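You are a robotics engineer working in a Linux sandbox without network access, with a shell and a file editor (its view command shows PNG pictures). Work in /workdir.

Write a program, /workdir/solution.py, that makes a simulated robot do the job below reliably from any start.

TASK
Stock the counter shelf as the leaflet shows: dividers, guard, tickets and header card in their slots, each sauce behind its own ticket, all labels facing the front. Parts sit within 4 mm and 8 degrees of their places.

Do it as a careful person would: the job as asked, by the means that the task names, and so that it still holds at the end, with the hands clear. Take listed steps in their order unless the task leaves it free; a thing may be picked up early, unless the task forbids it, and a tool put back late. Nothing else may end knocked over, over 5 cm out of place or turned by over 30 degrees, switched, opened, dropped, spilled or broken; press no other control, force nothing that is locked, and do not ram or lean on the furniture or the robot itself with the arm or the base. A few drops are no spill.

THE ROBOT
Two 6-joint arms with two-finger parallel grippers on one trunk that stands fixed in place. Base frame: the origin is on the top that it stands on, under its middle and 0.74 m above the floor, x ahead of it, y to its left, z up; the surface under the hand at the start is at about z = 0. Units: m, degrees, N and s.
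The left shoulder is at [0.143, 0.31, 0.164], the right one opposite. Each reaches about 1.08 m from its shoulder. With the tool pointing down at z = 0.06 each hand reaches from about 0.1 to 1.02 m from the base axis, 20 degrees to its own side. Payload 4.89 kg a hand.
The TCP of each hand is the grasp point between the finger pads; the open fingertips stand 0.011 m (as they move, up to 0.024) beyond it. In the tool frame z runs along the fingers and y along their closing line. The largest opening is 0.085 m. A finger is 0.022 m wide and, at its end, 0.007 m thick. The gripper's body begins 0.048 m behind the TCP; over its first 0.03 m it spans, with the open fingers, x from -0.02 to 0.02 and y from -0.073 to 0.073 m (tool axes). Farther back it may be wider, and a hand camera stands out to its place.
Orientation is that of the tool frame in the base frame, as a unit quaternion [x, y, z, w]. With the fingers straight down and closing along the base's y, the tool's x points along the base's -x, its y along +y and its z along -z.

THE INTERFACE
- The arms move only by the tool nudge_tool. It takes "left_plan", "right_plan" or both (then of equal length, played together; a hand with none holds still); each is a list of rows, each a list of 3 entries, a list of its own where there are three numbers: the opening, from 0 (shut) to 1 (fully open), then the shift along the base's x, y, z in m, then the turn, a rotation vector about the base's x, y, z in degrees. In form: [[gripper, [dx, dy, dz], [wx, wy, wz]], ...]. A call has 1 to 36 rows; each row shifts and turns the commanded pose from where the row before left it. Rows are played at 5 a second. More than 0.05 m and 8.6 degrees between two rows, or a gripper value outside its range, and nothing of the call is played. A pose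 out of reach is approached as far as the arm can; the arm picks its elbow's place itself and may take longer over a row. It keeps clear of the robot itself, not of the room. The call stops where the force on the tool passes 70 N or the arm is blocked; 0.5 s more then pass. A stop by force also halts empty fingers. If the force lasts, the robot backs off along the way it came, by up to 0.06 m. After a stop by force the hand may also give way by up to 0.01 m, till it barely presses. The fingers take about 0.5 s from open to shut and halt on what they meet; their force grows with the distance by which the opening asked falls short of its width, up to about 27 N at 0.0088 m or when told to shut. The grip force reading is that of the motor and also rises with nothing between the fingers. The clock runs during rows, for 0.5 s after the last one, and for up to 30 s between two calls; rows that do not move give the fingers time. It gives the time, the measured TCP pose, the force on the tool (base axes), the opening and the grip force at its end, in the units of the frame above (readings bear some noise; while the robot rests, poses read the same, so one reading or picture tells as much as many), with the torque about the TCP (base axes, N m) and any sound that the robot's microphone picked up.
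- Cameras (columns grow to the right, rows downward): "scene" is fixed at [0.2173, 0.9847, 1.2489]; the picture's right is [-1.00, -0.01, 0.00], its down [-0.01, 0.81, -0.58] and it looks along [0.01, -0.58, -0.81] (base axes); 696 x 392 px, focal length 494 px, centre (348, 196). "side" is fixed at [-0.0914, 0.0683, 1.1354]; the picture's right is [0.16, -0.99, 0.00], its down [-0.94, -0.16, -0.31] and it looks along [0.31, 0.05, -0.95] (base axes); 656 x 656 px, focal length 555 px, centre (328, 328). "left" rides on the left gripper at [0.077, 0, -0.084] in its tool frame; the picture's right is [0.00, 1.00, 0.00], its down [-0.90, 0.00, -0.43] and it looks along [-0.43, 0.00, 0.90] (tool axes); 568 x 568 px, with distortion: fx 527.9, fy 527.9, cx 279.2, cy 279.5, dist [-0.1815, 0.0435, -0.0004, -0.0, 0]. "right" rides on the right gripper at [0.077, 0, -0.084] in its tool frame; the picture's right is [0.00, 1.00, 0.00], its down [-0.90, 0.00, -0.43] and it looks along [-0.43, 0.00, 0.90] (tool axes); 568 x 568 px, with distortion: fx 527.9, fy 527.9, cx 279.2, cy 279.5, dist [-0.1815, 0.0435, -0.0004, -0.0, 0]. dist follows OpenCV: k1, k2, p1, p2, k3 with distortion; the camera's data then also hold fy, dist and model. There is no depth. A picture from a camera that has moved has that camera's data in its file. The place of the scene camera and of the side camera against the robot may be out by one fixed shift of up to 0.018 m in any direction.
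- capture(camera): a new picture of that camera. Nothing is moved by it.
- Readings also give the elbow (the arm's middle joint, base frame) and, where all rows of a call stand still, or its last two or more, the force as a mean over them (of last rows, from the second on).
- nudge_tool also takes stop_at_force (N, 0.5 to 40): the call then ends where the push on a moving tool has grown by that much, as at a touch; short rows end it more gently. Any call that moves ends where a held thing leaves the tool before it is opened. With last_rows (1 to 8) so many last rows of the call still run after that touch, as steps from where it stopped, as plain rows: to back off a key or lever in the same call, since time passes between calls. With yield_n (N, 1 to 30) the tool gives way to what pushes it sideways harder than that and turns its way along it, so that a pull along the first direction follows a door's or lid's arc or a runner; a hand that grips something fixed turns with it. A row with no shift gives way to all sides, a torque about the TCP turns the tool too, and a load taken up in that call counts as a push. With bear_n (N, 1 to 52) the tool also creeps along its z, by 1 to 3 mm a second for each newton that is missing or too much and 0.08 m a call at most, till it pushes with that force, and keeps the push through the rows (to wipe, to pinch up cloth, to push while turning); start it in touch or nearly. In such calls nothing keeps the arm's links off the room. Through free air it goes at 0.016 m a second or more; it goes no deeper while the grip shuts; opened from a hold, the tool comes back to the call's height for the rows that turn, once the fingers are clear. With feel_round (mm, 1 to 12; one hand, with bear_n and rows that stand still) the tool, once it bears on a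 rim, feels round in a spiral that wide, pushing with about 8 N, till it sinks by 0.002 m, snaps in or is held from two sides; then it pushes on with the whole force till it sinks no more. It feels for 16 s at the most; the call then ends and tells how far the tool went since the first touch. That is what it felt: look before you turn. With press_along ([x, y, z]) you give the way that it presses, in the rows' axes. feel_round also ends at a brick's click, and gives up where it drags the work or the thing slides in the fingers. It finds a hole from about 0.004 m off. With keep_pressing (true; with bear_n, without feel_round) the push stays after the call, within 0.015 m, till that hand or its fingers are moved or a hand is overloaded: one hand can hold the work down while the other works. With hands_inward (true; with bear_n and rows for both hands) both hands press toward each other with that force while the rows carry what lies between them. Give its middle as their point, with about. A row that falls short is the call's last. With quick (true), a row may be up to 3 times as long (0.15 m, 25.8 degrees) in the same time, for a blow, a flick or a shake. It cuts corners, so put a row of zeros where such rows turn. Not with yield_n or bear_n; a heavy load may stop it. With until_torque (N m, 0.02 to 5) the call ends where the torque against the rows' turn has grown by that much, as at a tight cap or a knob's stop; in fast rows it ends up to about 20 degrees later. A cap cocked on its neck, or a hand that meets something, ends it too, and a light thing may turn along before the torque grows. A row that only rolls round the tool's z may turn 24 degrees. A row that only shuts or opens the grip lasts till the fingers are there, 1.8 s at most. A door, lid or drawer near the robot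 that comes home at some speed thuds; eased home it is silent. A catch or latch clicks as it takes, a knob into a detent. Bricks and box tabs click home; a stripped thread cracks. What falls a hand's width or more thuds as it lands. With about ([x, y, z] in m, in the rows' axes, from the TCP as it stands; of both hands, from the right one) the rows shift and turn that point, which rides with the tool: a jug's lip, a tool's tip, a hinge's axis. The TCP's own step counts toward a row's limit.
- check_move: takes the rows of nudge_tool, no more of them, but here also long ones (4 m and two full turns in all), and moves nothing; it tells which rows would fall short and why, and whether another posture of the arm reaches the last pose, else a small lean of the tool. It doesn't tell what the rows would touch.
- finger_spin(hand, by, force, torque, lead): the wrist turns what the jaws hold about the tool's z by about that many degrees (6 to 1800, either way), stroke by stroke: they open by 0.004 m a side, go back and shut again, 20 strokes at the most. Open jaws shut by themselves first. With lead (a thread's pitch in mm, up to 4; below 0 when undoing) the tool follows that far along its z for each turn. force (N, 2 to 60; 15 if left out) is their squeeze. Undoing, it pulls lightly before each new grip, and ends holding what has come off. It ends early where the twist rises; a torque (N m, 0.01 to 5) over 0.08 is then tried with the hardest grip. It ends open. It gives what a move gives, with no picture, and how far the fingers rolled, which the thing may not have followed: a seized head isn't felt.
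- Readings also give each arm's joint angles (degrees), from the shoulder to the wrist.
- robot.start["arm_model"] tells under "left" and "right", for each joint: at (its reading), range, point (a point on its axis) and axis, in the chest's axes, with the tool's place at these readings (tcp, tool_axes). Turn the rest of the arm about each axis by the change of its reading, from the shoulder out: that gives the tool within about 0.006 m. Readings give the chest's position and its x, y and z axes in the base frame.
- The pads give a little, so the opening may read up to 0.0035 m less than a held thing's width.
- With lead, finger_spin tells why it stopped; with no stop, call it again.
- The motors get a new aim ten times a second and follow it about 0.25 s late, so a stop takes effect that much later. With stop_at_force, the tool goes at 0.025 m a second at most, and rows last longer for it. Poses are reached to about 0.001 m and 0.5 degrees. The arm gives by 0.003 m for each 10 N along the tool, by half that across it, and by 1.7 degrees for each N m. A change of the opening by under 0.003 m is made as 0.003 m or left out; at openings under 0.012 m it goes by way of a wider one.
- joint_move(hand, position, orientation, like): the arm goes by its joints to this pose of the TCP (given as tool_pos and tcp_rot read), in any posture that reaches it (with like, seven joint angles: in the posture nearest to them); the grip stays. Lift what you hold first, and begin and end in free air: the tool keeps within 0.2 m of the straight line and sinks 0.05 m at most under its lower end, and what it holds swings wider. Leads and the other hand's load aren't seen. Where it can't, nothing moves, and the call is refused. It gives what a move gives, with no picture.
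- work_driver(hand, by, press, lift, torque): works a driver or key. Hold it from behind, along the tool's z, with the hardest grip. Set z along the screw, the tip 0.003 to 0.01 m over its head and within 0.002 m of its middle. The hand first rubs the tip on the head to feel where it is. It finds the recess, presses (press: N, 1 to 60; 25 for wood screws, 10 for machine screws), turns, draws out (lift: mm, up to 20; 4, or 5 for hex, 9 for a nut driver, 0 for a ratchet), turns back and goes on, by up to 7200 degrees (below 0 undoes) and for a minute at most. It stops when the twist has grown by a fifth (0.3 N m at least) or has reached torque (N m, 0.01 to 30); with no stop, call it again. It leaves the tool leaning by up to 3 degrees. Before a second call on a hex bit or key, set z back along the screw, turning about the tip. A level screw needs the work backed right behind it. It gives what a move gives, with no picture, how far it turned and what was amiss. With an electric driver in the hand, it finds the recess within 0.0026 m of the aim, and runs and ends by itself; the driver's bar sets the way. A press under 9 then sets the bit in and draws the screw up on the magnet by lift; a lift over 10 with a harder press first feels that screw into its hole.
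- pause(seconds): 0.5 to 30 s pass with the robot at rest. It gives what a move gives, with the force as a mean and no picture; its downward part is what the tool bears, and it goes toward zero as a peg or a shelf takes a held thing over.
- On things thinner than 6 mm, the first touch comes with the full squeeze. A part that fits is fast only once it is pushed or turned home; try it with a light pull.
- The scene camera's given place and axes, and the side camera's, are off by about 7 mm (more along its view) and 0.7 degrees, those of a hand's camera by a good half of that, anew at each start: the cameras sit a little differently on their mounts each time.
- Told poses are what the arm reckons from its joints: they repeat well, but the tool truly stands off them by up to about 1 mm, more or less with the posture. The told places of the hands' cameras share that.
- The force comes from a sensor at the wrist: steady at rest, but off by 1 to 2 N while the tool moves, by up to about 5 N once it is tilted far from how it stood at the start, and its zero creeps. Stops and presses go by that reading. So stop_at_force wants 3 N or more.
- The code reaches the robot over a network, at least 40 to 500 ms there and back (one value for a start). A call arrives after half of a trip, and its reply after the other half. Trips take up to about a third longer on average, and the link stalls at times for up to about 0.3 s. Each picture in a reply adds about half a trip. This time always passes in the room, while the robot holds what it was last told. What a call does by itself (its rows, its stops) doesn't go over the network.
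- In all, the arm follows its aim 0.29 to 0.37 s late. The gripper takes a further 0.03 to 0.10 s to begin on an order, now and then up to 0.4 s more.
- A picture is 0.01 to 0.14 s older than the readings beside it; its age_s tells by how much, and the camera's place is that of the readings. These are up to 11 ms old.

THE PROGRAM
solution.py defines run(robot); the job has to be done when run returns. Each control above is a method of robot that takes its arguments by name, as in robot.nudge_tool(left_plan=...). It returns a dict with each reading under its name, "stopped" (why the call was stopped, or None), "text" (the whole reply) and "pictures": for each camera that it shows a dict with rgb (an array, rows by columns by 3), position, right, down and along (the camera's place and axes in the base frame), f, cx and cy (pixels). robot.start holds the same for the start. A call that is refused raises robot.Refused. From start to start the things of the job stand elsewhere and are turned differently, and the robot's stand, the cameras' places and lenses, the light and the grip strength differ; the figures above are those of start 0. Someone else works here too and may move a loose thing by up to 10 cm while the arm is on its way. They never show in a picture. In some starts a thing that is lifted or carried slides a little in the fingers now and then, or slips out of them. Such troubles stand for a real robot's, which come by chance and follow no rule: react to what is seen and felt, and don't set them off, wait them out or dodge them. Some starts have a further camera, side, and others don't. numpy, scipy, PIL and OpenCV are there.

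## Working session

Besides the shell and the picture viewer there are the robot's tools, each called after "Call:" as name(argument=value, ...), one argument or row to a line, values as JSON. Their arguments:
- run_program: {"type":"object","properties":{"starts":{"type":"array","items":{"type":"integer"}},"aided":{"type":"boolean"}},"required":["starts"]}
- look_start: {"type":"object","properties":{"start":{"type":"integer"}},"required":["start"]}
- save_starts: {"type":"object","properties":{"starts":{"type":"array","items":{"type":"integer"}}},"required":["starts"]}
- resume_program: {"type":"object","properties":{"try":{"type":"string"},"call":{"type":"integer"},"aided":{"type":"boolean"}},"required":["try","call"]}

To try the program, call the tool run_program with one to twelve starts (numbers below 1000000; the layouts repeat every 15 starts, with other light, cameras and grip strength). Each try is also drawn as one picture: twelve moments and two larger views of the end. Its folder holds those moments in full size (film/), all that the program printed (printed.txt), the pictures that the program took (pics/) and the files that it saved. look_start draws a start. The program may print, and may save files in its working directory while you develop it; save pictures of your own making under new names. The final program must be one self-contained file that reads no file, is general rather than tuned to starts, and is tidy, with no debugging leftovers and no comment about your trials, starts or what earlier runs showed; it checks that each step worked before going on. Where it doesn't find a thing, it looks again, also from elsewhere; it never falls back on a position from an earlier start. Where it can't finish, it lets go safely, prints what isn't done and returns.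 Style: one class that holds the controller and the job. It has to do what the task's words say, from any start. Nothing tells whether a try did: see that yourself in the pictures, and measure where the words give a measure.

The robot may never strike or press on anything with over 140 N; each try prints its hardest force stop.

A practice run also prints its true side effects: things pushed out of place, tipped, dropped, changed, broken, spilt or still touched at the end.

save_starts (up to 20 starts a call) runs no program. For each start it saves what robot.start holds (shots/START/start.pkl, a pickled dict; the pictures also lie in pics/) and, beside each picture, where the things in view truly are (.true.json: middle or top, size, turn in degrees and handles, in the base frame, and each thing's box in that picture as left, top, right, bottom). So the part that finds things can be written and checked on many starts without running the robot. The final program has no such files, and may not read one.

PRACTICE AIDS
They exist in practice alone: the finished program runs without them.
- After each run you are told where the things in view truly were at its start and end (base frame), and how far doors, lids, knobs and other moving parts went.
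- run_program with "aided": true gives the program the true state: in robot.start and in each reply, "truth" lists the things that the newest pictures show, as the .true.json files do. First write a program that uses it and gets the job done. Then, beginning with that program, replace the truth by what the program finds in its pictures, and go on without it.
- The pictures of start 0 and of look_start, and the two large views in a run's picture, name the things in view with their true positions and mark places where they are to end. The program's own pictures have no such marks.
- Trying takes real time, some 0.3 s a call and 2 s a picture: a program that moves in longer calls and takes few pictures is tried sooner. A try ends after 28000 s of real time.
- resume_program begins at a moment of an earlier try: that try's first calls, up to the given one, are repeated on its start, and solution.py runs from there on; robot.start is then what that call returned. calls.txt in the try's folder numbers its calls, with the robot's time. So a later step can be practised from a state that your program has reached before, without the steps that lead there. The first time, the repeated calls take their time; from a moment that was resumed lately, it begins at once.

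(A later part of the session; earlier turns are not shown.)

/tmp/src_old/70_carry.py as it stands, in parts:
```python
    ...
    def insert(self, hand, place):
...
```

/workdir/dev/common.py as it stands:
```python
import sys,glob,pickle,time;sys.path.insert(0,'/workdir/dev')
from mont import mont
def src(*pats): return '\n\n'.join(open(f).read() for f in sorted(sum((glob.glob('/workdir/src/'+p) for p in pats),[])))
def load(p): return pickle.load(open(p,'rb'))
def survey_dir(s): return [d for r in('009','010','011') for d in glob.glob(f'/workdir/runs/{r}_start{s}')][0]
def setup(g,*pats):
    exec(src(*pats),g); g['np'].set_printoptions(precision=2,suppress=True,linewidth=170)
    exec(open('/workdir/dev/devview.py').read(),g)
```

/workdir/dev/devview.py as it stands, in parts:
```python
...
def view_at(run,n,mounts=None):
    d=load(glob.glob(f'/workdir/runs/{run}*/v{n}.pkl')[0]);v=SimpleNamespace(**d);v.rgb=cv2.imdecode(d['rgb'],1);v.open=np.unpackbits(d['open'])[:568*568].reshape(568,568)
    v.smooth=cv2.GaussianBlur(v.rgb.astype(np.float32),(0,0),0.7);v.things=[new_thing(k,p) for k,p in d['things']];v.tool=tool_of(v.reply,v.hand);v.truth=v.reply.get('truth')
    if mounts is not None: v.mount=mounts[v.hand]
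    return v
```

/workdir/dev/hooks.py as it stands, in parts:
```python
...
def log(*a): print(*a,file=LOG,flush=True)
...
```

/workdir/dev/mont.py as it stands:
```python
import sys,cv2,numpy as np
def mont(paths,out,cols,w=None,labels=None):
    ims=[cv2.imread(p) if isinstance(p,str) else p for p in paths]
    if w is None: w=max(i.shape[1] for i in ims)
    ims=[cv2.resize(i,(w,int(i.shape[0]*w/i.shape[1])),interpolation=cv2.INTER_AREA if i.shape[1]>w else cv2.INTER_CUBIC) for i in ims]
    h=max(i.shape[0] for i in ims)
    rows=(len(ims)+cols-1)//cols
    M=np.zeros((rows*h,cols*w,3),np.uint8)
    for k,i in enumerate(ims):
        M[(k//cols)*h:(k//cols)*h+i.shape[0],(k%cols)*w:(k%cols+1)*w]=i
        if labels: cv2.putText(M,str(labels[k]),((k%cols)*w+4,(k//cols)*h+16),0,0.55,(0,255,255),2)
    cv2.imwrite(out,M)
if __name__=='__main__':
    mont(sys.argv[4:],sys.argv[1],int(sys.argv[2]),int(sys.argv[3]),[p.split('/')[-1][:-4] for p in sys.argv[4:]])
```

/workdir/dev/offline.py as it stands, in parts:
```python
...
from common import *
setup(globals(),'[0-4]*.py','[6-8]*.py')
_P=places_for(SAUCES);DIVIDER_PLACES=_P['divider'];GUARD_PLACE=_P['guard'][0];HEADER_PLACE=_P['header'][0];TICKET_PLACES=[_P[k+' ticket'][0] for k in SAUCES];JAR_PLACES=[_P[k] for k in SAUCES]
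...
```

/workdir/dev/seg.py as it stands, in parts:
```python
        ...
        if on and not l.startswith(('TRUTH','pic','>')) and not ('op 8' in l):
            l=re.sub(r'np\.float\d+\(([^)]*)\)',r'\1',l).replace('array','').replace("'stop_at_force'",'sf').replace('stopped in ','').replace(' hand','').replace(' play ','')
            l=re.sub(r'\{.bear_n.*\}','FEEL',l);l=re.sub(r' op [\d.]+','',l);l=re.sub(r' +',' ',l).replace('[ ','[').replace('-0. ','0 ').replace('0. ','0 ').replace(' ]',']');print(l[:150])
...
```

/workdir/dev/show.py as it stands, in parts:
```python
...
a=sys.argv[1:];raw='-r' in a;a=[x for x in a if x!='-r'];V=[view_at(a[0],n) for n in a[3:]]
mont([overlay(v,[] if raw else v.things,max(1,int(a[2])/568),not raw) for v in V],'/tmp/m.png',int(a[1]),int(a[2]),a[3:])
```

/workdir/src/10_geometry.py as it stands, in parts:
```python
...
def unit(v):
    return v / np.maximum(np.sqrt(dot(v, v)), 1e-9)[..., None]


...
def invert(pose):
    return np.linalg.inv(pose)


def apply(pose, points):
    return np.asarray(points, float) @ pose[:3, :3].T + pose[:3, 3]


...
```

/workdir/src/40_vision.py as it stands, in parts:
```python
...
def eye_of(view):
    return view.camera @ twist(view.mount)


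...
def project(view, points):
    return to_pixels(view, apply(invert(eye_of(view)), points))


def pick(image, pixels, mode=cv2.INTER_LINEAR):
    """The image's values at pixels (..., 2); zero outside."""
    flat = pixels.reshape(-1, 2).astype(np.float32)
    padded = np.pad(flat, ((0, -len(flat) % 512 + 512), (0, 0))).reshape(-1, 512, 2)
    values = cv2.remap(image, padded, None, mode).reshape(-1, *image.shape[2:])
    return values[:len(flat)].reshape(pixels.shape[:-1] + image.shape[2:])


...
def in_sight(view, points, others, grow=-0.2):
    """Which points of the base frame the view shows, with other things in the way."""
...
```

View /workdir/runs/019_start3/film.png

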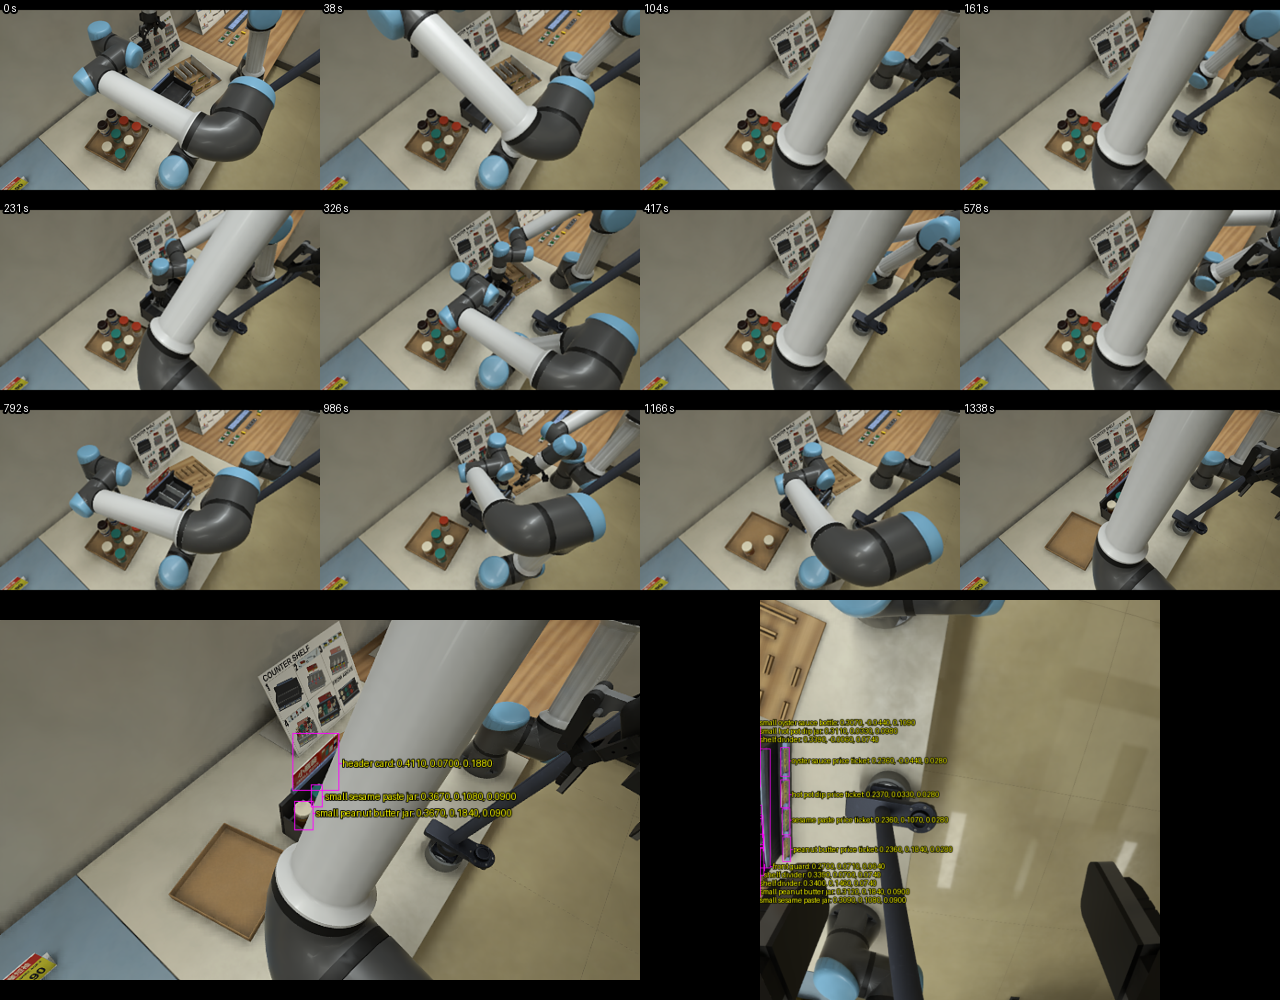

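```bash
cd /workdir; grep -v '^ play\|^pic\|^< face' runs/019_start3/log.txt | cut -c1-190 | sed 's/  */ /g; s/\[ /[/g' | head -150
```

```text
> survey t 0.0 call 0
< refit [v0,v1,v2,v3,v4,v5,v6,v7,v8,v9] peanut = 0.72 [340.6 401.7 4. -0. ] vs true [0.6 0.7 0. ] yaw 114.0 tilt 0/0.0
< refit [v0,v1,v2,v3,v4,v5,v6,v7,v8,v9] peanut = 0.68 [401.9 493.7 4. 0. ] vs true [-0.1 0.7 0. ] yaw 159.0 tilt 0/0.0
< refit [v0,v1,v2,v3,v4,v5,v6,v7,v8,v9] peanut = 0.17 [278.3 431.8 0. 0. ] vs true [-61.7 30.8 -4. ] yaw 114.0 tilt 0/0.0
< refit [v0,v1,v2,v3,v4,v5,v6,v7,v8,v9] peanut = 0.21 [359.9 537.8 -0. -0. ] vs true [-42.1 44.8 -4. ] yaw 159.0 tilt 0/0.0
< refit [v0,v1,v2,v3,v4,v5,v6,v7,v8,v9] sesame = 0.73 [325.8 479. 4. -0. ] vs true [0.8 2. 0. ] yaw 29.0 tilt 0/0.0
< refit [v0,v1,v2,v3,v4,v5,v6,v7,v8,v9] sesame = 0.55 [418.5 417.9 4. -0. ] vs true [1.5 1.9 0. ] yaw 99.0 tilt 0/0.0
< refit [v0,v1,v2,v3,v4,v5,v6,v7,v8,v9] hot pot = 0.76 [356.1 325.8 4. -0. ] vs true [0.1 1.8 0. ] yaw 4.0 tilt 0/0.0
< refit [v0,v1,v2,v3,v4,v5,v6,v7,v8,v9] hot pot = 0.76 [433.8 341.2 4. -0. ] vs true [1.8 2.2 -0. ] yaw 64.0 tilt 0/0.0
< refit [v0,v1,v2,v3,v4,v5,v6,v7,v8,v9] oyster = 0.74 [495.3 431.8 4. 0. ] vs true [1.3 0.8 -0. ] yaw 134.0 tilt 0/0.0
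< refit [v0,v1,v2,v3,v4,v5,v6,v7,v8,v9] oyster = 0.83 [510.5 356.2 4. -0. ] vs true [16.5 -74.8 -0. ] yaw 134.0 tilt 0/0.0
< survey = None 
 shelf [339.5 70. -0.2 -0. ] 
 rack [321.2 -364.5 -0. -16.6] 
 tray [415.9 413.1 -0. 11.2] 
 leaflet [571. -248.2 3.7 -89.9] 
 peanut [340.6 401.7 4. -0. ] vs true [0.6 0.7 0. ] yaw 114.0 tilt 0/0.0
 peanut [401.9 493.7 4. 0. ] vs true [-0.1 0.7 0. ] yaw 159.0 tilt 0/0.0
 sesame [325.8 479. 4. -0. ] vs true [0.8 2. 0. ] yaw 29.0 tilt 0/0.0
 sesame [418.5 417.9 4. -0. ] vs true [1.5 1.9 0. ] yaw 99.0 tilt 0/0.0
 hot pot [356.1 325.8 4. -0. ] vs true [0.1 1.8 0. ] yaw 4.0 tilt 0/0.0
 hot pot [433.8 341.2 4. -0. ] vs true [1.8 2.2 -0. ] yaw 64.0 tilt 0/0.0
 oyster [510.5 356.2 4. -0. ] vs true [16.5 -74.8 -0. ] yaw 134.0 tilt 0/0.0
 oyster [495.3 431.8 4. 0. ] vs true [1.3 0.8 -0. ] yaw 134.0 tilt 0/0.0
> calibrate left t 41.1 call 34
< calibrate left = None [-2.11 -1.54 -0.1 0.48 -0.5 -0.28] shelf [337.9 70.7 -0.2 -0.1]
> calibrate right t 97.3 call 52
< calibrate right = None [0.34 -0.6 1.24 0.12 0.14 0.34] shelf [339.7 68.7 -0.2 -0. ]
> read_leaflet t 130.6 call 70
< refit [v20] leaflet = 0.94 [571. -248.9 3.2 -90.1] 
 sharing (('peanut', 'sesame', 'hot pot', 'oyster'), np.float64(1.8237421511784726)) [[-1.0, -0.0, -0.0, -0.0], [-0.0, -1.0, -0.0, -0.0], [-0.0, -0.0, -1.0, -0.176], [-0.0, -0.0, -0.0, -1.0
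< read_leaflet = None ['divider', 'header', 'guard', 'peanut ticket', 'peanut', 'sesame ticket', 'sesame', 'hot pot ticket', 'hot pot', 'oyster ticket', 'oyster']
> review_rack t 139.3 call 73
< refit [v21,v22,v23,v24] divider = 0.91 [392.1 -283.4 8.1 -16.4] vs true [1.1 -1.4 0.1] yaw -0.4 tilt 0/0.2
< refit [v21,v22,v23,v24] divider = 0.84 [405.6 -237.2 8. -16.3] vs true [0.6 -1.2 0. ] yaw -0.3 tilt 0/0.1
< refit [v21,v22,v23,v24] divider = 0.80 [419.2 -191.1 8.1 -16.2] vs true [1.2 -1.1 0.1] yaw -0.2 tilt 0/0.1
< refit [v21,v22,v23,v24] guard = 0.92 [321.4 -365.7 7.8 -16.3] vs true [1.4 -1.7 -0.7] yaw -0.3 tilt 0/0.1
< refit [v21,v22,v23,v24] header = 0.86 [333.9 -322.3 8. -16.3] vs true [0.9 -1.4 -0.5] yaw -0.3 tilt 0/0.2
< refit [v21,v22,v23,v24] ticket = 0.78 [221.1 -227. 8.2 -106.3] vs true [1.1 -1. 0.2] yaw -0.3 tilt 0/0.1 peanut butter price ticket
< refit [v21,v22,v23,v24] ticket = 0.92 [280.5 -244.4 8.2 -106.4] vs true [0.6 -1.4 0.2] yaw -0.4 tilt 0/0.2 sesame paste price ticket
< refit [v21,v22,v23,v24] ticket = 0.79 [242.9 -152. 8. -106.4] vs true [1. -1.1 0. ] yaw -0.4 tilt 0/0.3 hot pot dip price ticket
< refit [v21,v22,v23,v24] ticket = 0.88 [302.6 -169.4 8.3 -106.5] vs true [0.6 -1.4 0.3] yaw -0.5 tilt 0/0.0 oyster sauce price ticket
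< review_rack = [] 
 rack [320.4 -364.9 -0. -16.7] 
 divider [392.1 -283.4 8.1 -16.4] vs true [1.1 -1.4 0.1] yaw -0.4 tilt 0/0.2
 divider [405.6 -237.2 8. -16.3] vs true [0.6 -1.2 0. ] yaw -0.3 tilt 0/0.1
 divider [419.2 -191.1 8.1 -16.2] vs true [1.2 -1.1 0.1] yaw -0.2 tilt 0/0.1
 guard [321.4 -365.7 7.8 -16.3] vs true [1.4 -1.7 -0.7] yaw -0.3 tilt 0/0.1
 header [333.9 -322.3 8. -16.3] vs true [0.9 -1.4 -0.5] yaw -0.3 tilt 0/0.2
 ticket [221.1 -227. 8.2 -106.3] vs true [1.1 -1. 0.2] yaw -0.3 tilt 0/0.1 peanut butter price ticket
 ticket [280.5 -244.4 8.2 -106.4] vs true [0.6 -1.4 0.2] yaw -0.4 tilt 0/0.2 sesame paste price ticket
 ticket [242.9 -152. 8. -106.4] vs true [1. -1.1 0. ] yaw -0.4 tilt 0/0.3 hot pot dip price ticket
 ticket [302.6 -169.4 8.3 -106.5] vs true [0.6 -1.4 0.3] yaw -0.5 tilt 0/0.0 oyster sauce price ticket
> read_tickets t 155.7 call 85
< refit [v25] ticket = 1.00 [221.3 -226.9 8.2 -106.3] vs true [1.3 -1. 0.2] yaw -0.3 tilt 0/0.0 peanut butter price ticket
< refit [v25] ticket = 0.99 [280.6 -244.3 8.3 -106.3] vs true [0.7 -1.4 0.3] yaw -0.3 tilt 0/0.2 sesame paste price ticket
< refit [v25] ticket = 1.00 [243.2 -151.9 8.1 -106.4] vs true [1.3 -1. 0.1] yaw -0.4 tilt 0/0.4 hot pot dip price ticket
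< refit [v25] ticket = 0.96 [302.8 -169.3 8.4 -106.5] vs true [0.9 -1.3 0.4] yaw -0.5 tilt 0/0.0 oyster sauce price ticket
 sharing (('peanut', 'sesame', 'hot pot', 'oyster'), np.float64(0.14066221229307052)) [[0.176, 0.345, 0.304, 0.574], [1.076, 0.187, 1.35, 0.314], [0.54, 0.491, 0.528, 0.673], [1.583, 0.704,
< read_tickets = None 
 peanut ticket [221.3 -226.9 8.2 -106.3] vs true [1.3 -1. 0.2] yaw -0.3 tilt 0/0.0 peanut butter price ticket
 sesame ticket [280.6 -244.3 8.3 -106.3] vs true [0.7 -1.4 0.3] yaw -0.3 tilt 0/0.2 sesame paste price ticket
 hot pot ticket [243.2 -151.9 8.1 -106.4] vs true [1.3 -1. 0.1] yaw -0.4 tilt 0/0.4 hot pot dip price ticket
 oyster ticket [302.8 -169.3 8.4 -106.5] vs true [0.9 -1.3 0.4] yaw -0.5 tilt 0/0.0 oyster sauce price ticket
> deliver divider right tilt 0 at [-0. 0. 46.] t 171.1 call 89
< refit [v26] rack = 0.62 [320.9 -365.3 -0. -16.6] 
< refit [v26] divider = 0.93 [392.3 -283.6 8. -16.3] vs true [1.3 -1.6 0. ] yaw -0.3 tilt 0/0.1
< refit [v27] shelf = 0.84 [339.5 68.3 -0.3 -0. ] 
< refit [v28] shelf = 0.85 [337.9 70.3 -0.6 -0. ] 
 finger -1.45
< refit [v28] divider = 0.97 [332.5 143.4 74.3 0. ] vs true [0.5 -1.6 0.3] yaw 0.0 tilt 0/0.1
< sight right = None [332.5 143.4 74.3 0. ] vs true [0.5 -1.6 0.3] yaw 0.0 tilt 0/0.1 grasp [0.9 1.1 47.3 0. 0.2 -0. ]
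> seat_plate right [339.7 144.7 49.8 -0. ] t 206.1 call 104
< push_home = True height 0.5
< seat_plate = True [0.9 -0. 0.4 0.1 -0.1 0. ]
< refit [v29] shelf = 0.84 [337.9 70.4 -0.6 -0. ] 
< refit [v29] divider = 0.96 [340.4 144.6 50.5 0. ] vs true [0.4 -1.3 0.4] yaw 0.0 tilt 0/0.4
< check_place divider = True done True [0.7 -0.1 0.6 -0.4 -0.1 0. ] vs true [0.4 -1.3 0.4] yaw 0.0 tilt 0/0.4
> deliver divider right tilt 0 at [-0. 0. 46.] t 235.7 call 118
< refit [v30] rack = 0.49 [320.8 -365.5 -0. -16.6] 
< refit [v30] divider = 0.92 [405.9 -237.6 8. -16.4] vs true [0.9 -1.7 -0. ] yaw -0.4 tilt 0/0.3
< refit [v31] shelf = 0.85 [339.4 68.6 -0.3 -0. ] 
< refit [v32] shelf = 0.85 [337.9 70.2 -0.6 -0. ] 
 finger -1.5
< refit [v32] divider = 0.94 [332. 67.7 74.7 -0. ] vs true [1. -1.3 -0.3] yaw -0.0 tilt 0/0.0
< sight right = None [332. 67.7 74.7 -0. ] vs true [1. -1.3 -0.3] yaw -0.0 tilt 0/0.0 grasp [0.5 1.4 46.8 0. 0.2 0. ]
> seat_plate right [339.7 68.7 49.8 -0. ] t 267.1 call 132
< push_home = True height 0.4
< seat_plate = True [0.8 -0.4 0.5 -0. -0.1 0. ]
< refit [v33] shelf = 0.86 [337.9 70.2 -0.4 -0. ] 
< refit [v33] divider = 0.96 [340.3 68.6 50.3 -0. ] vs true [1.3 -1.3 0.3] yaw -0.0 tilt 0/0.4
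< check_place divider = True done True [0.7 -0.1 0.5 -0.4 -0.1 -0. ] vs true [1.3 -1.3 0.3] yaw -0.0 tilt 0/0.4
> deliver divider right tilt 0 at [-0. 0. 46.] t 296.0 call 146
< refit [v34] rack = 0.52 [320.8 -366.6 -0. -16.5] 
< refit [v34] divider = 0.90 [419.3 -192. 8.1 -16.5] vs true [1.2 -1.2 0.1] yaw -0.5 tilt 0/0.4
< refit [v35] shelf = 0.81 [339.3 68.5 -0.4 0. ] 
< refit [v36] shelf = 0.87 [337.9 70.6 -0.4 0. ] 
 finger -1.8
< refit [v36] divider = 0.95 [332. -8.2 73.9 -0. ] vs true [1. -1.3 -0.1] yaw -0.0 tilt 0/0.2
< sight right = None [332. -8.2 73.9 -0. ] vs true [1. -1.3 -0.1] yaw -0.0 tilt 0/0.2 grasp [0.8 1.6 45.8 -0. 0.4 0. ]
> seat_plate right [339.7 -7.3 49.8 -0. ] t 325.6 call 160
< push_home = True height 0.8
< seat_plate = True [0.6 -0.1 0.7 0.1 -0.1 -0. ]
< refit [v37] shelf = 0.88 [337.9 70.4 -0.3 0. ] 
< refit [v37] divider = 0.97 [340.4 -7.4 50.3 -0. ] vs true [1.3 -1.2 0.3] yaw -0.0 tilt 0/0.5
< check_place divider = True done True [0.7 -0.1 0.5 -0.5 -0.1 -0. ] vs true [1.3 -1.2 0.3] yaw -0.0 tilt 0/0.5
> deliver header right tilt 0 at [-0. 0. 67.] t 351.6 call 174
< refit [v38] rack = 0.55 [321.3 -365.9 -0. -16.5] 
< refit [v38] header = 0.98 [334.6 -323.3 8. -16.4] vs true [1.5 -1.5 -0.5] yaw -0.4 tilt 0/0.3
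< refit [v39] shelf = 0.88 [340. 69. -0.2 0. ] 
< refit [v40] shelf = 0.94 [338.6 70.7 -0.7 -0.1] 
 finger 0.8
< refit [v40] header = 0.93 [412.9 70.1 181.2 -89.9] vs true [0.9 -0.9 0.7] yaw 0.1 tilt 0/0.1
< sight right = None [412.9 70.1 181.2 -89.9] vs true [0.9 -0.9 0.7] yaw 0.1 tilt 0/0.1 grasp [0.9 -0.5 67.5 -0. 0.1 0. ]
> seat_plate right [412.1 68.6 150.1 -90. ] t 379.8 call 188
< push_home = True height 0.7
< seat_plate = True [-0.2 -0.8 0.7 -0.1 0.2 0.1]
< refit [v41] shelf = 0.91 [338.3 70.8 -0.8 -0.1] 
< refit [v41] header = 0.90 [412.1 68.9 150.4 -90. ] vs true [1. -1.2 -0.1] yaw -0.0 tilt 0/0.1
< check_place header = True done True [-0.2 -0. 0.3 0.1 0.1 -0. ] vs true [1. -1.2 -0.1] yaw -0.0 tilt 0/0.1
> deliver guard right tilt 0 at [-20. 0. 38.] t 401.8 call 200
< refit [v42] rack = 0.57 [321.5 -366.2 -0. -16.4] 
< refit [v42] guard = 0.99 [322.5 -366.9 7.8 -16.4] vs true [2.5 -2. -0.7] yaw -0.4 tilt 0/0.1
< refit [v43] shelf = 0.61 [339.7 68.5 -0.4 0. ] 
< refit [v44] shelf = 0.92 [337.3 70.3 -0.6 -0.1] 
 finger 1.0
< refit [v44] guard = 0.75 [272. 70.4 113.7 -89.9] vs true [1. -1.6 0.2] yaw 0.1 tilt 0/0.1
< sight right = None [272. 70.4 113.7 -89.9] vs true [1. -1.6 0.2] yaw 0.1 tilt 0/0.1 grasp [-18.5 -0.9 37.9 -0. -0.3 0. ]
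> seat_plate right [271. 68.7 49.8 -90. ] t 442.4 call 215
< push_home = True height 0.2
< seat_plate = True [-0.8 -0. 0.2 -0.1 0.1 0.1]
< refit [v45] shelf = 0.95 [337.3 70.4 -0.5 -0. ] 
< refit [v45] guard = 0.00 [271. 68.7 49.8 -90. ] vs true [1. -2.3 -0.7] yaw -0.0 tilt 0/0.0
< check_place guard = False done False [0. 0. 0. 0. -0. 0.] vs true [1. -2.3 -0.7] yaw -0.0 tilt 0/0.0
!! deliver the guard does not show in its place
> recover guard t 463.1 call 224
> withdraw t 463.1 call 224
< refit [v46,v47,v48] guard = 0.90 [270.7 71.2 49.3 -90.1] vs true [0.4 0.2 -1.2] yaw -0.1 tilt 0/1.3
< check_place guard = True done True [-2.5 -0.2 -0.6 1.3 -0. -0.1] vs true [0.4 0.2 -1.2] yaw -0.1 tilt 0/1.3
> deliver peanut ticket right tilt 0 at [-0. 0. 52.] t 498.7 call 240
< refit [v49] rack = 0.64 [321.7 -363.9 -0. -16.4] 
< refit [v49] peanut ticket = 0.87 [221.2 -226.4 8.2 -106.6] vs true [1.3 -0.4 0.2] yaw -0.6 tilt 0/0.3 peanut butter price ticket
< refit [v50] shelf = 0.70 [339.8 68.7 -0.2 -0.2] 
< refit [v51] shelf = 0.82 [339.4 70.5 -0.6 -0. ] 
 finger 0.9
< refit [v51] peanut ticket = 0.99 [237.3 181.5 42.4 -89.8] vs true [0.3 -0.6 -0.6] yaw 0.2 tilt 0/0.3 peanut butter price ticket
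< sight right = None [237.3 181.5 42.4 -89.8] vs true [0.3 -0.6 -0.6] yaw 0.2 tilt 0/0.3 peanut butter price ticket grasp [-1.2 -0.4 53.3 -0. -0.2 -0.2]
> seat_ticket right [237. 182.7 7.9 -90. ] t 538.2 call 256
< push_home = True height 0.3
< seat_ticket = True [-0.1 -0.1 0.3 -0.8 0. -0.2]
```

```bash
cd /workdir; cat > dev/lg.py <<'E'
# lg.py run start regex_from nlines [exclude regex]
import sys,glob,re
a=sys.argv[1:];L=open(glob.glob(f'/workdir/runs/{a[0]}_start{a[1]}/log.txt')[0]).read().split('\n')
pat,_,k=a[2].partition('#');i=[i for i,l in enumerate(L) if re.search(pat,l)][int(k or 0)];n=0
for l in L[i:]:
    if len(a)>4 and re.search(a[4],l): continue
    l=re.sub(r'np\.float\d+\(([^)]*)\)',r'\1',l).replace("'stop_at_force'",'sf').replace('stopped in ','').replace(' hand','').replace('approached as far as the arm can','').replace('vs true','~').replace(' price ticket','').replace(' = None','')
    l=re.sub(r' T \[[^]]*\]','',l) if 'play' in l else l
    l=re.sub(r'(?<![\d.])-0\.(?!\d)','0',l);l=re.sub(r'(\d)\.(?!\d)',r'\1',l)
    print(re.sub(r' +',' ',l).replace('[ ','[').replace(' ]',']')[:230]);n+=1
    if n>=int(a[3]): break
E
python3 dev/lg.py 019 5 '> read_tickets' 40 'play'; python3 dev/lg.py 019 13 '> read_tickets' 40 'play|refit'; python3 dev/lg.py 019 0 '> read_tickets' 8 'play|refit'; python3 dev/lg.py 019 0 '!! deliver no way to the hot' 12
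```

```text
> read_tickets t 182.2 call 86
< face right [216.11 -389.28 33.2] 250 [19.97] = True 
pic 25 right t 192.4 call 89
< refit [v25] ticket = 0.83 [200.8 -437.8 8.2 -69.7] ~ [0.7 0.2 0.2] yaw 0.3 tilt 0/0.1 peanut butter
< refit [v25] ticket = 0.89 [258.9 -415.9 8.4 -69.7] ~ [0.9 0.1 0.4] yaw 0.3 tilt 0/0.1 sesame paste
< refit [v25] ticket = 0.90 [173.6 -364.3 8.1 -69.7] ~ [0.5 -0.4 0.1] yaw 0.3 tilt 0/0.1 hot pot dip
< refit [v25] ticket = 0.94 [231.8 -342.6 8.4 -69.7] ~ [0.8 0.4 0.4] yaw 0.3 tilt 0/0.1 oyster sauce
< face left [216.11 -389.28 33.2] 250 [19.97] = True 
pic 26 left t 213.1 call 95
< refit [v26] ticket = 0.98 [200 -437.7 8.1 -69.7] ~ [-0.1 0.3 0.1] yaw 0.3 tilt 0/0.4 peanut butter
< refit [v26] ticket = 1.00 [258.3 -416.1 8.1 -69.7] ~ [0.2 -0.1 0.1] yaw 0.3 tilt 0/0.2 sesame paste
< refit [v26] ticket = 0.97 [172.9 -364.1 8 -69.6] ~ [-0.3 -0.1 0] yaw 0.4 tilt 0/0.4 hot pot dip
< refit [v26] ticket = 1.00 [231.1 -342.6 8.1 -69.7] ~ [0 0.4 0.1] yaw 0.3 tilt 0/0.3 oyster sauce
< face right [216.11 -389.28 33.2] 250 [54.97] = True 
pic 27 right t 233.6 call 101
< refit [v27] ticket = 0.96 [200.5 -437.3 8.2 -69.7] ~ [0.5 0.7 0.2] yaw 0.3 tilt 0/0.0 peanut butter
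< refit [v27] ticket = 0.83 [258.5 -415.9 8.1 -69.7] ~ [0.5 0.1 0.1] yaw 0.3 tilt 0/0.0 sesame paste
< refit [v27] ticket = 0.95 [173.5 -364.2 8.2 -69.7] ~ [0.5 -0.2 0.2] yaw 0.3 tilt 0/0.0 hot pot dip
< refit [v27] ticket = 0.97 [231.7 -342.7 8.3 -69.7] ~ [0.7 0.3 0.3] yaw 0.3 tilt 0/0.1 oyster sauce
< face right [216.11 -389.28 33.2] 250 [-15.03] = True 
pic 28 right t 238.8 call 105
< refit [v28] ticket = 0.83 [200.7 -437.5 8.2 -69.7] ~ [0.7 0.5 0.2] yaw 0.3 tilt 0/0.0 peanut butter
< refit [v28] ticket = 0.84 [258.7 -415.9 8.2 -69.9] ~ [0.8 0.1 0.2] yaw 0.1 tilt 0/0.3 sesame paste
< refit [v28] ticket = 0.89 [173.5 -364.3 8.3 -69.7] ~ [0.5 -0.3 0.3] yaw 0.3 tilt 0/0.1 hot pot dip
< refit [v28] ticket = 0.91 [231.9 -342.7 8.4 -69.7] ~ [0.9 0.3 0.4] yaw 0.3 tilt 0/0.1 oyster sauce
< face left [216.11 -389.28 33.2] 250 [-15.03] = True 
pic 29 left t 257.2 call 111
< refit [v29] ticket = 0.99 [200.3 -438.1 8.1 -69.7] ~ [0.2 -0.1 0.1] yaw 0.3 tilt 0/0.3 peanut butter
< refit [v29] ticket = 0.85 [258.5 -416.4 8 -69.7] ~ [0.5 -0.4 0] yaw 0.3 tilt 0/0.0 sesame paste
< refit [v29] ticket = 0.95 [172.9 -364.3 8.2 -69.7] ~ [-0.1 -0.4 0.2] yaw 0.3 tilt 0/0.2 hot pot dip
< refit [v29] ticket = 0.99 [231.5 -342.9 8.1 -69.7] ~ [0.4 0 0.1] yaw 0.3 tilt 0/0.2 oyster sauce
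!! read_tickets cannot read the tickets
> withdraw t 257.2 call 111

> read_tickets t 194.2 call 87
< face right [207.48 -409.83 33.01] 250 [3.04] = True 
pic 25 right t 204.3 call 90
< face left [207.48 -409.83 33.01] 250 [3.04] = True 
pic 26 left t 225.2 call 96
< face right [207.48 -409.83 33.01] 250 [38.04] = True 
pic 27 right t 247.2 call 102
< face right [207.48 -409.83 33.01] 250 [-31.96] = True 
pic 28 right t 253.9 call 106
< face left [207.48 -409.83 33.01] 250 [-31.96] = True 
pic 29 left t 273.6 call 112
!! read_tickets cannot read the tickets
> withdraw t 273.6 call 112

> read_tickets t 154.8 call 84
< face right [112.41 -172.02 33.15] 250 [7.12] = True 
pic 25 right t 170.2 call 88
 sharing (('peanut', 'sesame', 'hot pot', 'oyster'), 0.10906605853701001) [[0.315, 0.32, 0.444, 0.61], [0.887, 0.142, 1.116, 0.302], [0.771, 0.578, 0.792, 0.858], [1.335, 0.537, 1.31, 0.234]]
< read_tickets 
 peanut ticket [87 -215.7 8.3 -82.7] ~ [-0.8 0.3 0.3] yaw -0.7 tilt 0/0.6 peanut butter
 sesame ticket [148.6 -207.5 8.4 -82.5] ~ [-0.2 0.5 0.4] yaw -0.5 tilt 0/0.5 sesame paste
 hot pot ticket [76.7 -138 8.1 -82.7] ~ [-0.1 1 0.1] yaw -0.7 tilt 0/0.4 hot pot dip
!! deliver no way to the hot pot
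> recover hot pot t 1246.3 call 607
> withdraw t 1246.3 call 607
> review_tray t 1246.3 call 607
 play l n1 t1249 [-99 290 687.8] err [0.6 0.3 0.5] [0.06 -0.25 0.02] F [-0.7 1.5 -0.3] op 85.2 
 play l n46 t1260 [387.5 496.1 251] err [0.7 0.6 0.1] [-0.12 -0.41 0.29] F [-1 0.5 0.5] op 85.2 
< face left [316.66 474.14 40] 330 [-162.79] = True 
pic 106 left t 1260.0 call 612
 play l n53 t1273 [294.7 545 251] err [0.6 0.3 0.1] [0.01 -0.25 0.45] F [0.1 1.6 0.2] op 85.2 
< face left [316.66 474.14 40] 330 [-72.79] = True 
pic 107 left t 1272.6 call 616
 play l n21 t1278 [281.9 463.4 260.6] err [0.8 1.1 0.4] [0.29 0.19 0.18] F [-0.8 1.3 -0.3] op 85.2 
```

```bash
cd /workdir; cat > dev/tk.py <<'E'
import sys;sys.path.insert(0,'/workdir/dev')
from common import *
setup(globals(),'[0-4]*.py')
rows=[]
for run,ns in [('019_start3',[25]),('019_start0',[25]),('019_start5',[25,26,27,28,29]),('019_start13',[25,26,27,28,29])]:
    for n in ns:
        v=view_at(run,n);row=[]
        for t in [t for t in v.things if t.kind=='ticket']:
            z,x=np.mgrid[42:-2:-.5,-30:30:.5];P=apply(t.pose,np.stack([x,-.8+0*x,z],-1))
            im=pick(v.rgb,project(v,P)).copy();ok=in_sight(v,P.reshape(-1,3),[o for o in v.things if o is not t]).reshape(x.shape);im[~ok]//=3
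            im=np.ascontiguousarray(im[...,::-1]);cv2.putText(im,'%.2f'%unit(apply(invert(t.pose),eye_of(v)[:3,3]))[1],(0,84),0,.35,(255,255,255));row.append(im)
        rows.append(np.hstack(row))
im=np.hstack([np.vstack(rows[:6]),np.vstack(rows[6:])]);cv2.imwrite('/tmp/m.png',cv2.resize(im,None,fx=1.3,fy=1.3))
E
python3 dev/tk.py; python3 dev/lg.py 019 0 '> deliver hot pot (left|right)#1' 12
```

```text
> deliver hot pot right tilt 0 at [0 0 98] t 1238.0 call 602
 play l n23 t1244 [-99 290 687.8] err [0.6 0.2 0.4] [0.06 -0.25 0.02] F [-0.6 1.3 -0.4] op 63.2 
 play r n1 t1246 [-99 -290 687.8] err [1 0.1 -0.1] [-0.06 -0.25 -0.02] F [0.1 0.6 0.7] op 63.2 
 check right would fall short: row 35, 36 (row 35: the arm would meet the robot's body; short by 0.012 m and 1.0 degrees; no clear posture reaches the last pose from here; it does with the tool turned by [15.0, 2.0, 0.0] degrees a
 check right would fall short: row 35, 36 (row 35: the arm would meet the robot's body; short by 0.011 m and 0.0 degrees; no clear posture reaches the last pose from here; it does with the tool turned by [15.0, 2.0, 0.0] degrees a
!! deliver no way to the hot pot
> recover hot pot t 1246.3 call 607
> withdraw t 1246.3 call 607
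> review_tray t 1246.3 call 607
 play l n1 t1249 [-99 290 687.8] err [0.6 0.3 0.5] [0.06 -0.25 0.02] F [-0.7 1.5 -0.3] op 85.2 
 play l n46 t1260 [387.5 496.1 251] err [0.7 0.6 0.1] [-0.12 -0.41 0.29] F [-1 0.5 0.5] op 85.2 
< face left [316.66 474.14 40] 330 [-162.79] = True 
```

View /tmp/m.png

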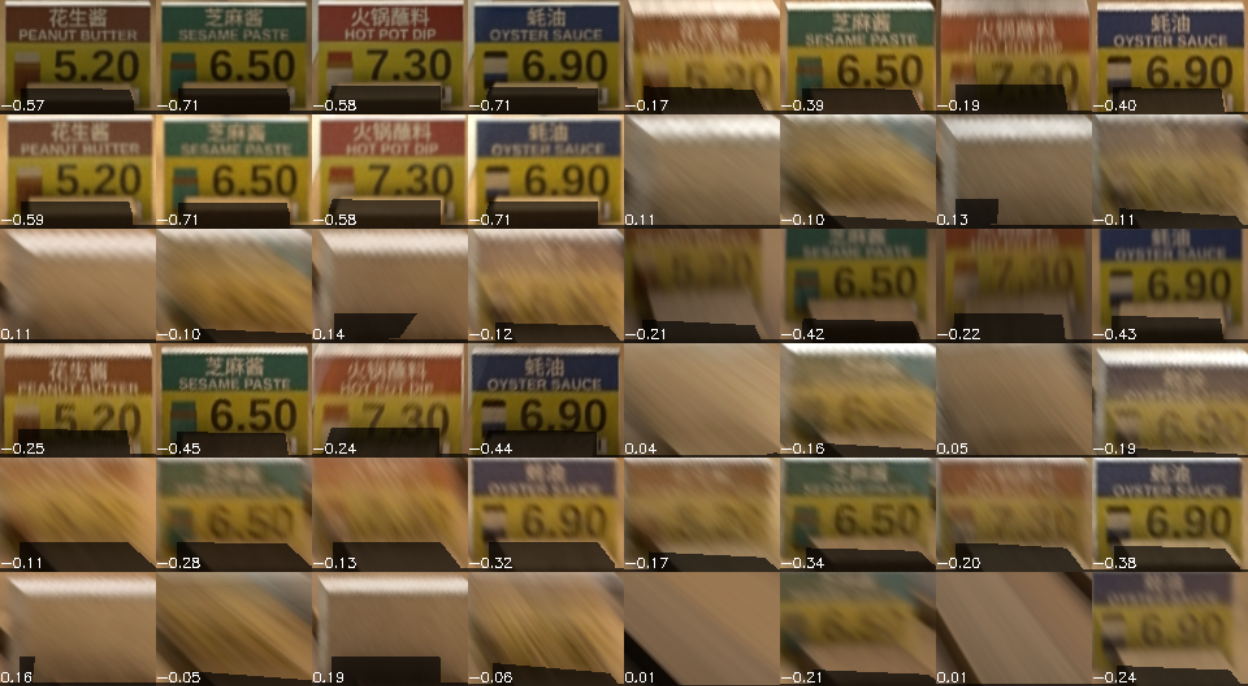

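```bash
cd /workdir; python3 dev/lg.py 019 0 '> deliver peanut ticket' 75 'refit.*(shelf|rack)|face|^pic' | cut -c1-170; grep -h 'check ' runs/019_start*/log.txt | cut -c1-120 | sort | uniq -c
```

```text
> deliver peanut ticket right tilt 9 at [-4 0 54] t 511.4 call 247
 check left would fall short: row 21, 22, 23, 24 (row 21: the arm would meet the robot's body; short by 0.019 m and 4.0 degrees; another posture of the arm reaches the la
 check left would fall short: row 22, 23 (row 22: the arm would meet the robot's body; short by 0.012 m and 3.0 degrees; another posture of the arm reaches the last pose)
 check left would fall short: row 23, 24, 25, 26, 27 (row 23: the arm would meet the robot's body; short by 0.015 m and 5.0 degrees; another posture of the arm reaches th
 play l n31 t520 [-99 290 687.8] err [0.3 0.2 -0.3] [0 0 -0.3] F [0.8 0.2 -0.5] op 85.2 
 play r n1 t522 [-99 -290 687.8] err [-0.6 -0.3 0.3] [-0.04 0.48 0.23] F [0.8 0.5 0.9] op 13.6 
 play r n25 t528 [88.3 -212.5 122] err [-0.8 -0.4 0.5] [-0.02 0.57 0.26] F [0.1 0.6 1.2] op 13.6 
< refit [v49] peanut ticket = 0.84 [87.2 -214.4 8.3 -82.1] ~ [-0.6 -0.4 0.3] yaw -0.1 tilt 0/0.6 peanut butter
 play r n5 t530 [87.2 -210.6 102] err [-0.8 -0.8 0.7] [-0.04 0.64 0.12] F [0.6 0.6 0.7] op 13.6 {sf: 8} 
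 play r n9 t533 [87.2 -210.6 62] err [-0.8 -0.4 1.1] [-0.04 0.64 0.12] F [0.2 0.7 1.4] op 13.6 {sf: 6} 
 play r n1 t535 [87.2 -210.6 62] err [-0.6 -0.4 1.2] [-0.11 0.55 0.13] F [1.5 1 1.3] op 1.6 
 play r n5 t537 [87.2 -210.6 82] err [-0.7 -0.6 1] [-0.04 0.64 0.12] F [-0.2 0.8 -0.1] op 1.6 {sf: 15} 
 play r n30 t544 [185.6 238.3 96.8] err [-0.9 -0.1 0.9] [0.06 0.35 0.02] F [0 0.6 0.8] op 1.6 
 play l n22 t550 [76.8 235.2 174] err [0.6 0.3 -0.2] [0.12 0.05 -0.23] F [0.5 0.1 1.5] op 85.2 
 finger 0.35
< refit [v51] peanut ticket = 1.00 [184.4 235.9 42.8 -90] ~ [-0.5 0.9 -0.2] yaw -0.0 tilt 0/0.4 peanut butter
< sight right [184.4 235.9 42.8 -90] ~ [-0.5 0.9 -0.2] yaw -0.0 tilt 0/0.4 peanut butter grasp [-2.3 -0.1 54.9 -14 0 179.3]
> seat_ticket right [185.6 234.8 7.9 -90.2] t 549.5 call 266
 play r n1 t551 [184.4 237.2 94.8] err [-0.9 -0.1 0.8] [-0.08 0.33 0.18] F [0.6 0.8 0.6] op 1.6 {sf: 4} 
 play r n1 t552 [185.3 237.3 91.8] err [-0.5 -0.2 0.7] [-0.16 0.63 -0.13] F [0.2 0.6 0.7] op 1.6 {sf: 4} 
 play r n1 t554 [184.9 237.4 89.8] err [-0.3 -0.1 0.7] [-0.25 0.48 0.17] F [0 1 0.3] op 1.6 {sf: 4} 
 play r n1 t555 [184.6 237.3 87.8] err [-0.9 -0.2 0.5] [0.16 0.3 -0.02] F [0.4 0.8 0.8] op 1.6 {sf: 4} 
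 play r n1 t556 [185.3 237.4 85.8] err [-0.3 0 0.7] [0.08 0.63 0.16] F [0.7 0.7 0.9] op 1.6 {sf: 4} 
 play r n6 t558 [185.3 237.4 79.9] err [-0.4 0 0.8] [0.08 0.63 0.16] F [0.1 0.7 0.8] op 1.6 {sf: 3} 
 play r n9 t561 [189.8 237.3 79.9] err [-1.2 0.2 1] [0.08 0.8 0.31] F [-2 1.1 0.5] op 1.6 {sf: 3} 
< seat_ticket = False [-0.2 2.5 18.1 -0.5 -0.1 0.3]
 play r n4 t563 [189.8 237.3 95.8] err [-0.3 -0.1 0.6] [0.08 0.63 0.16] F [0.3 0.5 0.1] op 1.6 {sf: 15} 
 finger 0.15
< refit [v53] peanut ticket = 0.96 [189 234.8 41.2 -90] ~ [0.1 0.8 0.2] yaw -0.0 tilt 1/0.4 peanut butter
< sight right [189 234.8 41.2 -90] ~ [0.1 0.8 0.2] yaw -0.0 tilt 1/0.4 peanut butter grasp [-2.4 0.1 55.2 -14.1 0 179.3]
> seat_ticket right [185.6 233.9 7.9 -90.2] t 563.0 call 276
 play r n2 t565 [184.6 236.3 95.1] err [-0.9 -0.4 1.2] [0.02 0.34 0.19] F [0.8 0.7 0.1] op 1.6 {sf: 4} 
 play r n1 t566 [185.4 236.8 92.1] err [-0.4 0.1 0.9] [0.05 0.64 -0.11] F [0 1.1 0.9] op 1.6 {sf: 4} 
 play r n1 t567 [185 236.2 90.1] err [-0.4 -0.4 0.7] [0.23 0.49 0.11] F [0.5 0.9 0.6] op 1.6 {sf: 4} 
 play r n1 t569 [185 236.7 88.1] err [-0.3 -0.8 0.7] [0.25 0.34 0.34] F [-0.1 0.9 0.8] op 1.6 {sf: 4} 
 play r n1 t570 [184.9 237.2 86.1] err [-0.3 -0.7 0.8] [-0.21 0.65 0.04] F [0.1 1.3 1.1] op 1.6 {sf: 4} 
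 play r n7 t572 [184.9 237.2 80] err [-0.1 -0.4 1] [-0.21 0.65 0.04] F [0.6 0.7 0.4] op 1.6 {sf: 3} 
 play r n9 t575 [189.4 237.2 80] err [-0.7 -0.5 1] [-0.21 0.82 0.19] F [-1.8 1.2 1] op 1.6 {sf: 3} 
< seat_ticket = False [0.1 2.5 17.9 -0.5 -0.5 -0.1]
 play r n4 t577 [189.4 237.2 96.1] err [-0.6 -0.8 0.1] [-0.21 0.65 0.04] F [0.2 0.1 0.2] op 1.6 {sf: 15} 
 finger 0.5
< refit [v55] peanut ticket = 0.95 [188.4 233.5 41.2 -90.4] ~ [0.5 0.7 0.2] yaw 0.6 tilt 1/0.6 peanut butter
< sight right [188.4 233.5 41.2 -90.4] ~ [0.5 0.7 0.2] yaw 0.6 tilt 1/0.6 peanut butter grasp [-2.4 0.1 55.1 -14 0.1 179.2]
> seat_ticket right [185.6 235.7 7.9 -90.2] t 577.0 call 286
 play r n2 t579 [184.6 238.1 95] err [-0.7 -0.4 0.2] [-0.02 0.3 -0.03] F [0.7 0.9 0.5] op 1.6 {sf: 4} 
 play r n1 t580 [185.2 238.6 92] err [-0.3 0.2 0] [-0.04 0.61 -0.07] F [0.6 0.4 0.8] op 1.6 {sf: 4} 
 play r n1 t581 [184.9 237.9 90] err [-0.1 0 -0.1] [0.1 0.45 0.26] F [0.6 0.8 0.7] op 1.6 {sf: 4} 
 play r n1 t583 [184.6 238.1 88] err [-0.3 -0.2 0] [0.17 0.83 0.22] F [0.3 0.5 0.6] op 1.6 {sf: 4} 
 play r n1 t584 [184.9 238.3 86] err [-0.3 -0.2 0.8] [0.23 0.72 0.05] F [0.2 0.8 0.5] op 1.6 {sf: 4} 
 play r n7 t586 [184.9 238.3 79.8] err [-0.5 -0.6 0.2] [0.23 0.72 0.05] F [0.3 0.4 0.7] op 1.6 {sf: 3} 
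 play r n9 t589 [189.4 238.3 79.8] err [-0.8 -0.3 0.5] [0.31 0.98 0.19] F [-2.4 0.9 1.2] op 1.6 {sf: 3} 
< seat_ticket = False [0 2.7 17.3 -0.1 0.1 0]
 play r n4 t591 [189.4 238.3 96.5] err [-0.5 -0.3 0.1] [0.23 0.72 0.05] F [0.7 0.6 -0.2] op 1.6 {sf: 15} 
 finger 0.2
< refit [v57] peanut ticket = 0.97 [189.1 235.6 41.3 -90.4] ~ [0.1 0.7 -0.7] yaw 0.6 tilt 0/0.2 peanut butter
< sight right [189.1 235.6 41.3 -90.4] ~ [0.1 0.7 -0.7] yaw 0.6 tilt 0/0.2 peanut butter grasp [-2.2 -0.2 55.3 -13.7 0.1 179.3]
> seat_ticket right [185.6 234.8 7.9 -90.2] t 591.0 call 296
 play r n2 t593 [184.3 237.1 95.2] err [-0.5 -0.3 0] [-0.22 0.31 -0.09] F [0.2 0.9 0.7] op 1.6 {sf: 4} 
 play r n1 t594 [184.7 237.4 92.2] err [0 -0.6 0.4] [0.05 0.65 0.3] F [0.2 0.7 0.8] op 1.6 {sf: 4} 
 play r n1 t595 [184.3 237.8 90.2] err [-0.5 -0.8 0.6] [-0.01 0.46 0.08] F [0.4 0.3 0.4] op 1.6 {sf: 4} 
 play r n1 t597 [184.7 237.9 88.2] err [-0.1 -0.8 0.3] [-0.07 0.27 -0.13] F [0.8 0.8 0.8] op 1.6 {sf: 4} 
 play r n1 t598 [184.4 237.9 86.2] err [0.3 -0.5 0] [-0.13 0.61 0.26] F [1 0.7 0.5] op 1.6 {sf: 4} 
 play r n6 t600 [184.4 237.9 80.8] err [-0.1 -0.5 0.6] [-0.29 0.61 0.26] F [0.3 1.1 0.6] op 1.6 {sf: 3} 
 play r n9 t603 [188.9 237.9 80.8] err [-0.7 -0.3 0.7] [-0.21 0.69 0.25] F [-1 1.2 0.9] op 1.6 {sf: 3} 
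< seat_ticket = False [-0.4 2.3 18.3 -0.4 -0.1 0.4]
 play r n4 t605 [188.9 237.9 96.5] err [0.2 -0.7 0.3] [-0.29 0.61 0.26] F [0.3 1 0.1] op 1.6 {sf: 15} 
 finger 0.3
< refit [v59] peanut ticket = 0.97 [188.8 235 41.1 -89.8] ~ [0 1.1 -0.9] yaw 0.2 tilt 1/0.4 peanut butter
< sight right [188.8 235 41.1 -89.8] ~ [0 1.1 -0.9] yaw 0.2 tilt 1/0.4 peanut butter grasp [-2 -0.1 55.7 -13.8 0.1 179.2]
> seat_ticket right [185.6 233 7.9 -90.2] t 604.8 call 306
 play r n2 t607 [184.3 235.1 95.6] err [0.2 -0.3 0.2] [-0.01 0.35 0.41] F [0.4 0.8 0.6] op 1.6 {sf: 4} 
 play r n1 t608 [184.1 235.3 92.6] err [-0.5 -0.3 -0.2] [-0.11 0.74 0.33] F [0.4 1 0.5] op 1.6 {sf: 4} 
 play r n1 t609 [184.8 235.4 90.6] err [-0.4 -0.5 -0.5] [-0.29 0.55 0.12] F [0.6 1 0.7] op 1.6 {sf: 4} 
 play r n1 t610 [184.8 235.6 88.6] err [-0.6 0 0.2] [0.1 0.45 0] F [0 1.5 0.7] op 1.6 {sf: 4} 
 play r n1 t612 [184.9 235.1 86.6] err [-0.7 -0.6 0.2] [-0.07 0.8 0.41] F [-0.4 0.4 0.7] op 1.6 {sf: 4} 
      1   check left hand would fall short: row 21, 22, 23, 24 (row 21: the arm would meet the robot's body; short by 0.019 m an
      1   check left hand would fall short: row 22, 23 (row 22: the arm would meet the robot's body; short by 0.012 m and 3.0 de
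      1   check left hand would fall short: row 23, 24, 25, 26, 27 (row 23: the arm would meet the robot's body; short by 0.015 
      1   check right hand would fall short: row 35, 36 (row 35: the arm would meet the robot's body; short by 0.009 m and 0.0 d
      3   check right hand would fall short: row 35, 36 (row 35: the arm would meet the robot's body; short by 0.009 m and 1.0 d
      7   check right hand would fall short: row 35, 36 (row 35: the arm would meet the robot's body; short by 0.01 m and 0.0 de
      4   check right hand would fall short: row 35, 36 (row 35: the arm would meet the robot's body; short by 0.011 m and 0.0 d
      4   check right hand would fall short: row 35, 36 (row 35: the arm would meet the robot's body; short by 0.011 m and 1.0 d
      1   check right hand would fall short: row 35, 36 (row 35: the arm would meet the robot's body; short by 0.012 m and 0.0 d
      5   check right hand would fall short: row 35, 36 (row 35: the arm would meet the robot's body; short by 0.012 m and 1.0 d
      1   check right hand would fall short: row 35, 36 (row 35: the arm would meet the robot's body; short by 0.014 m and 2.0 d
```

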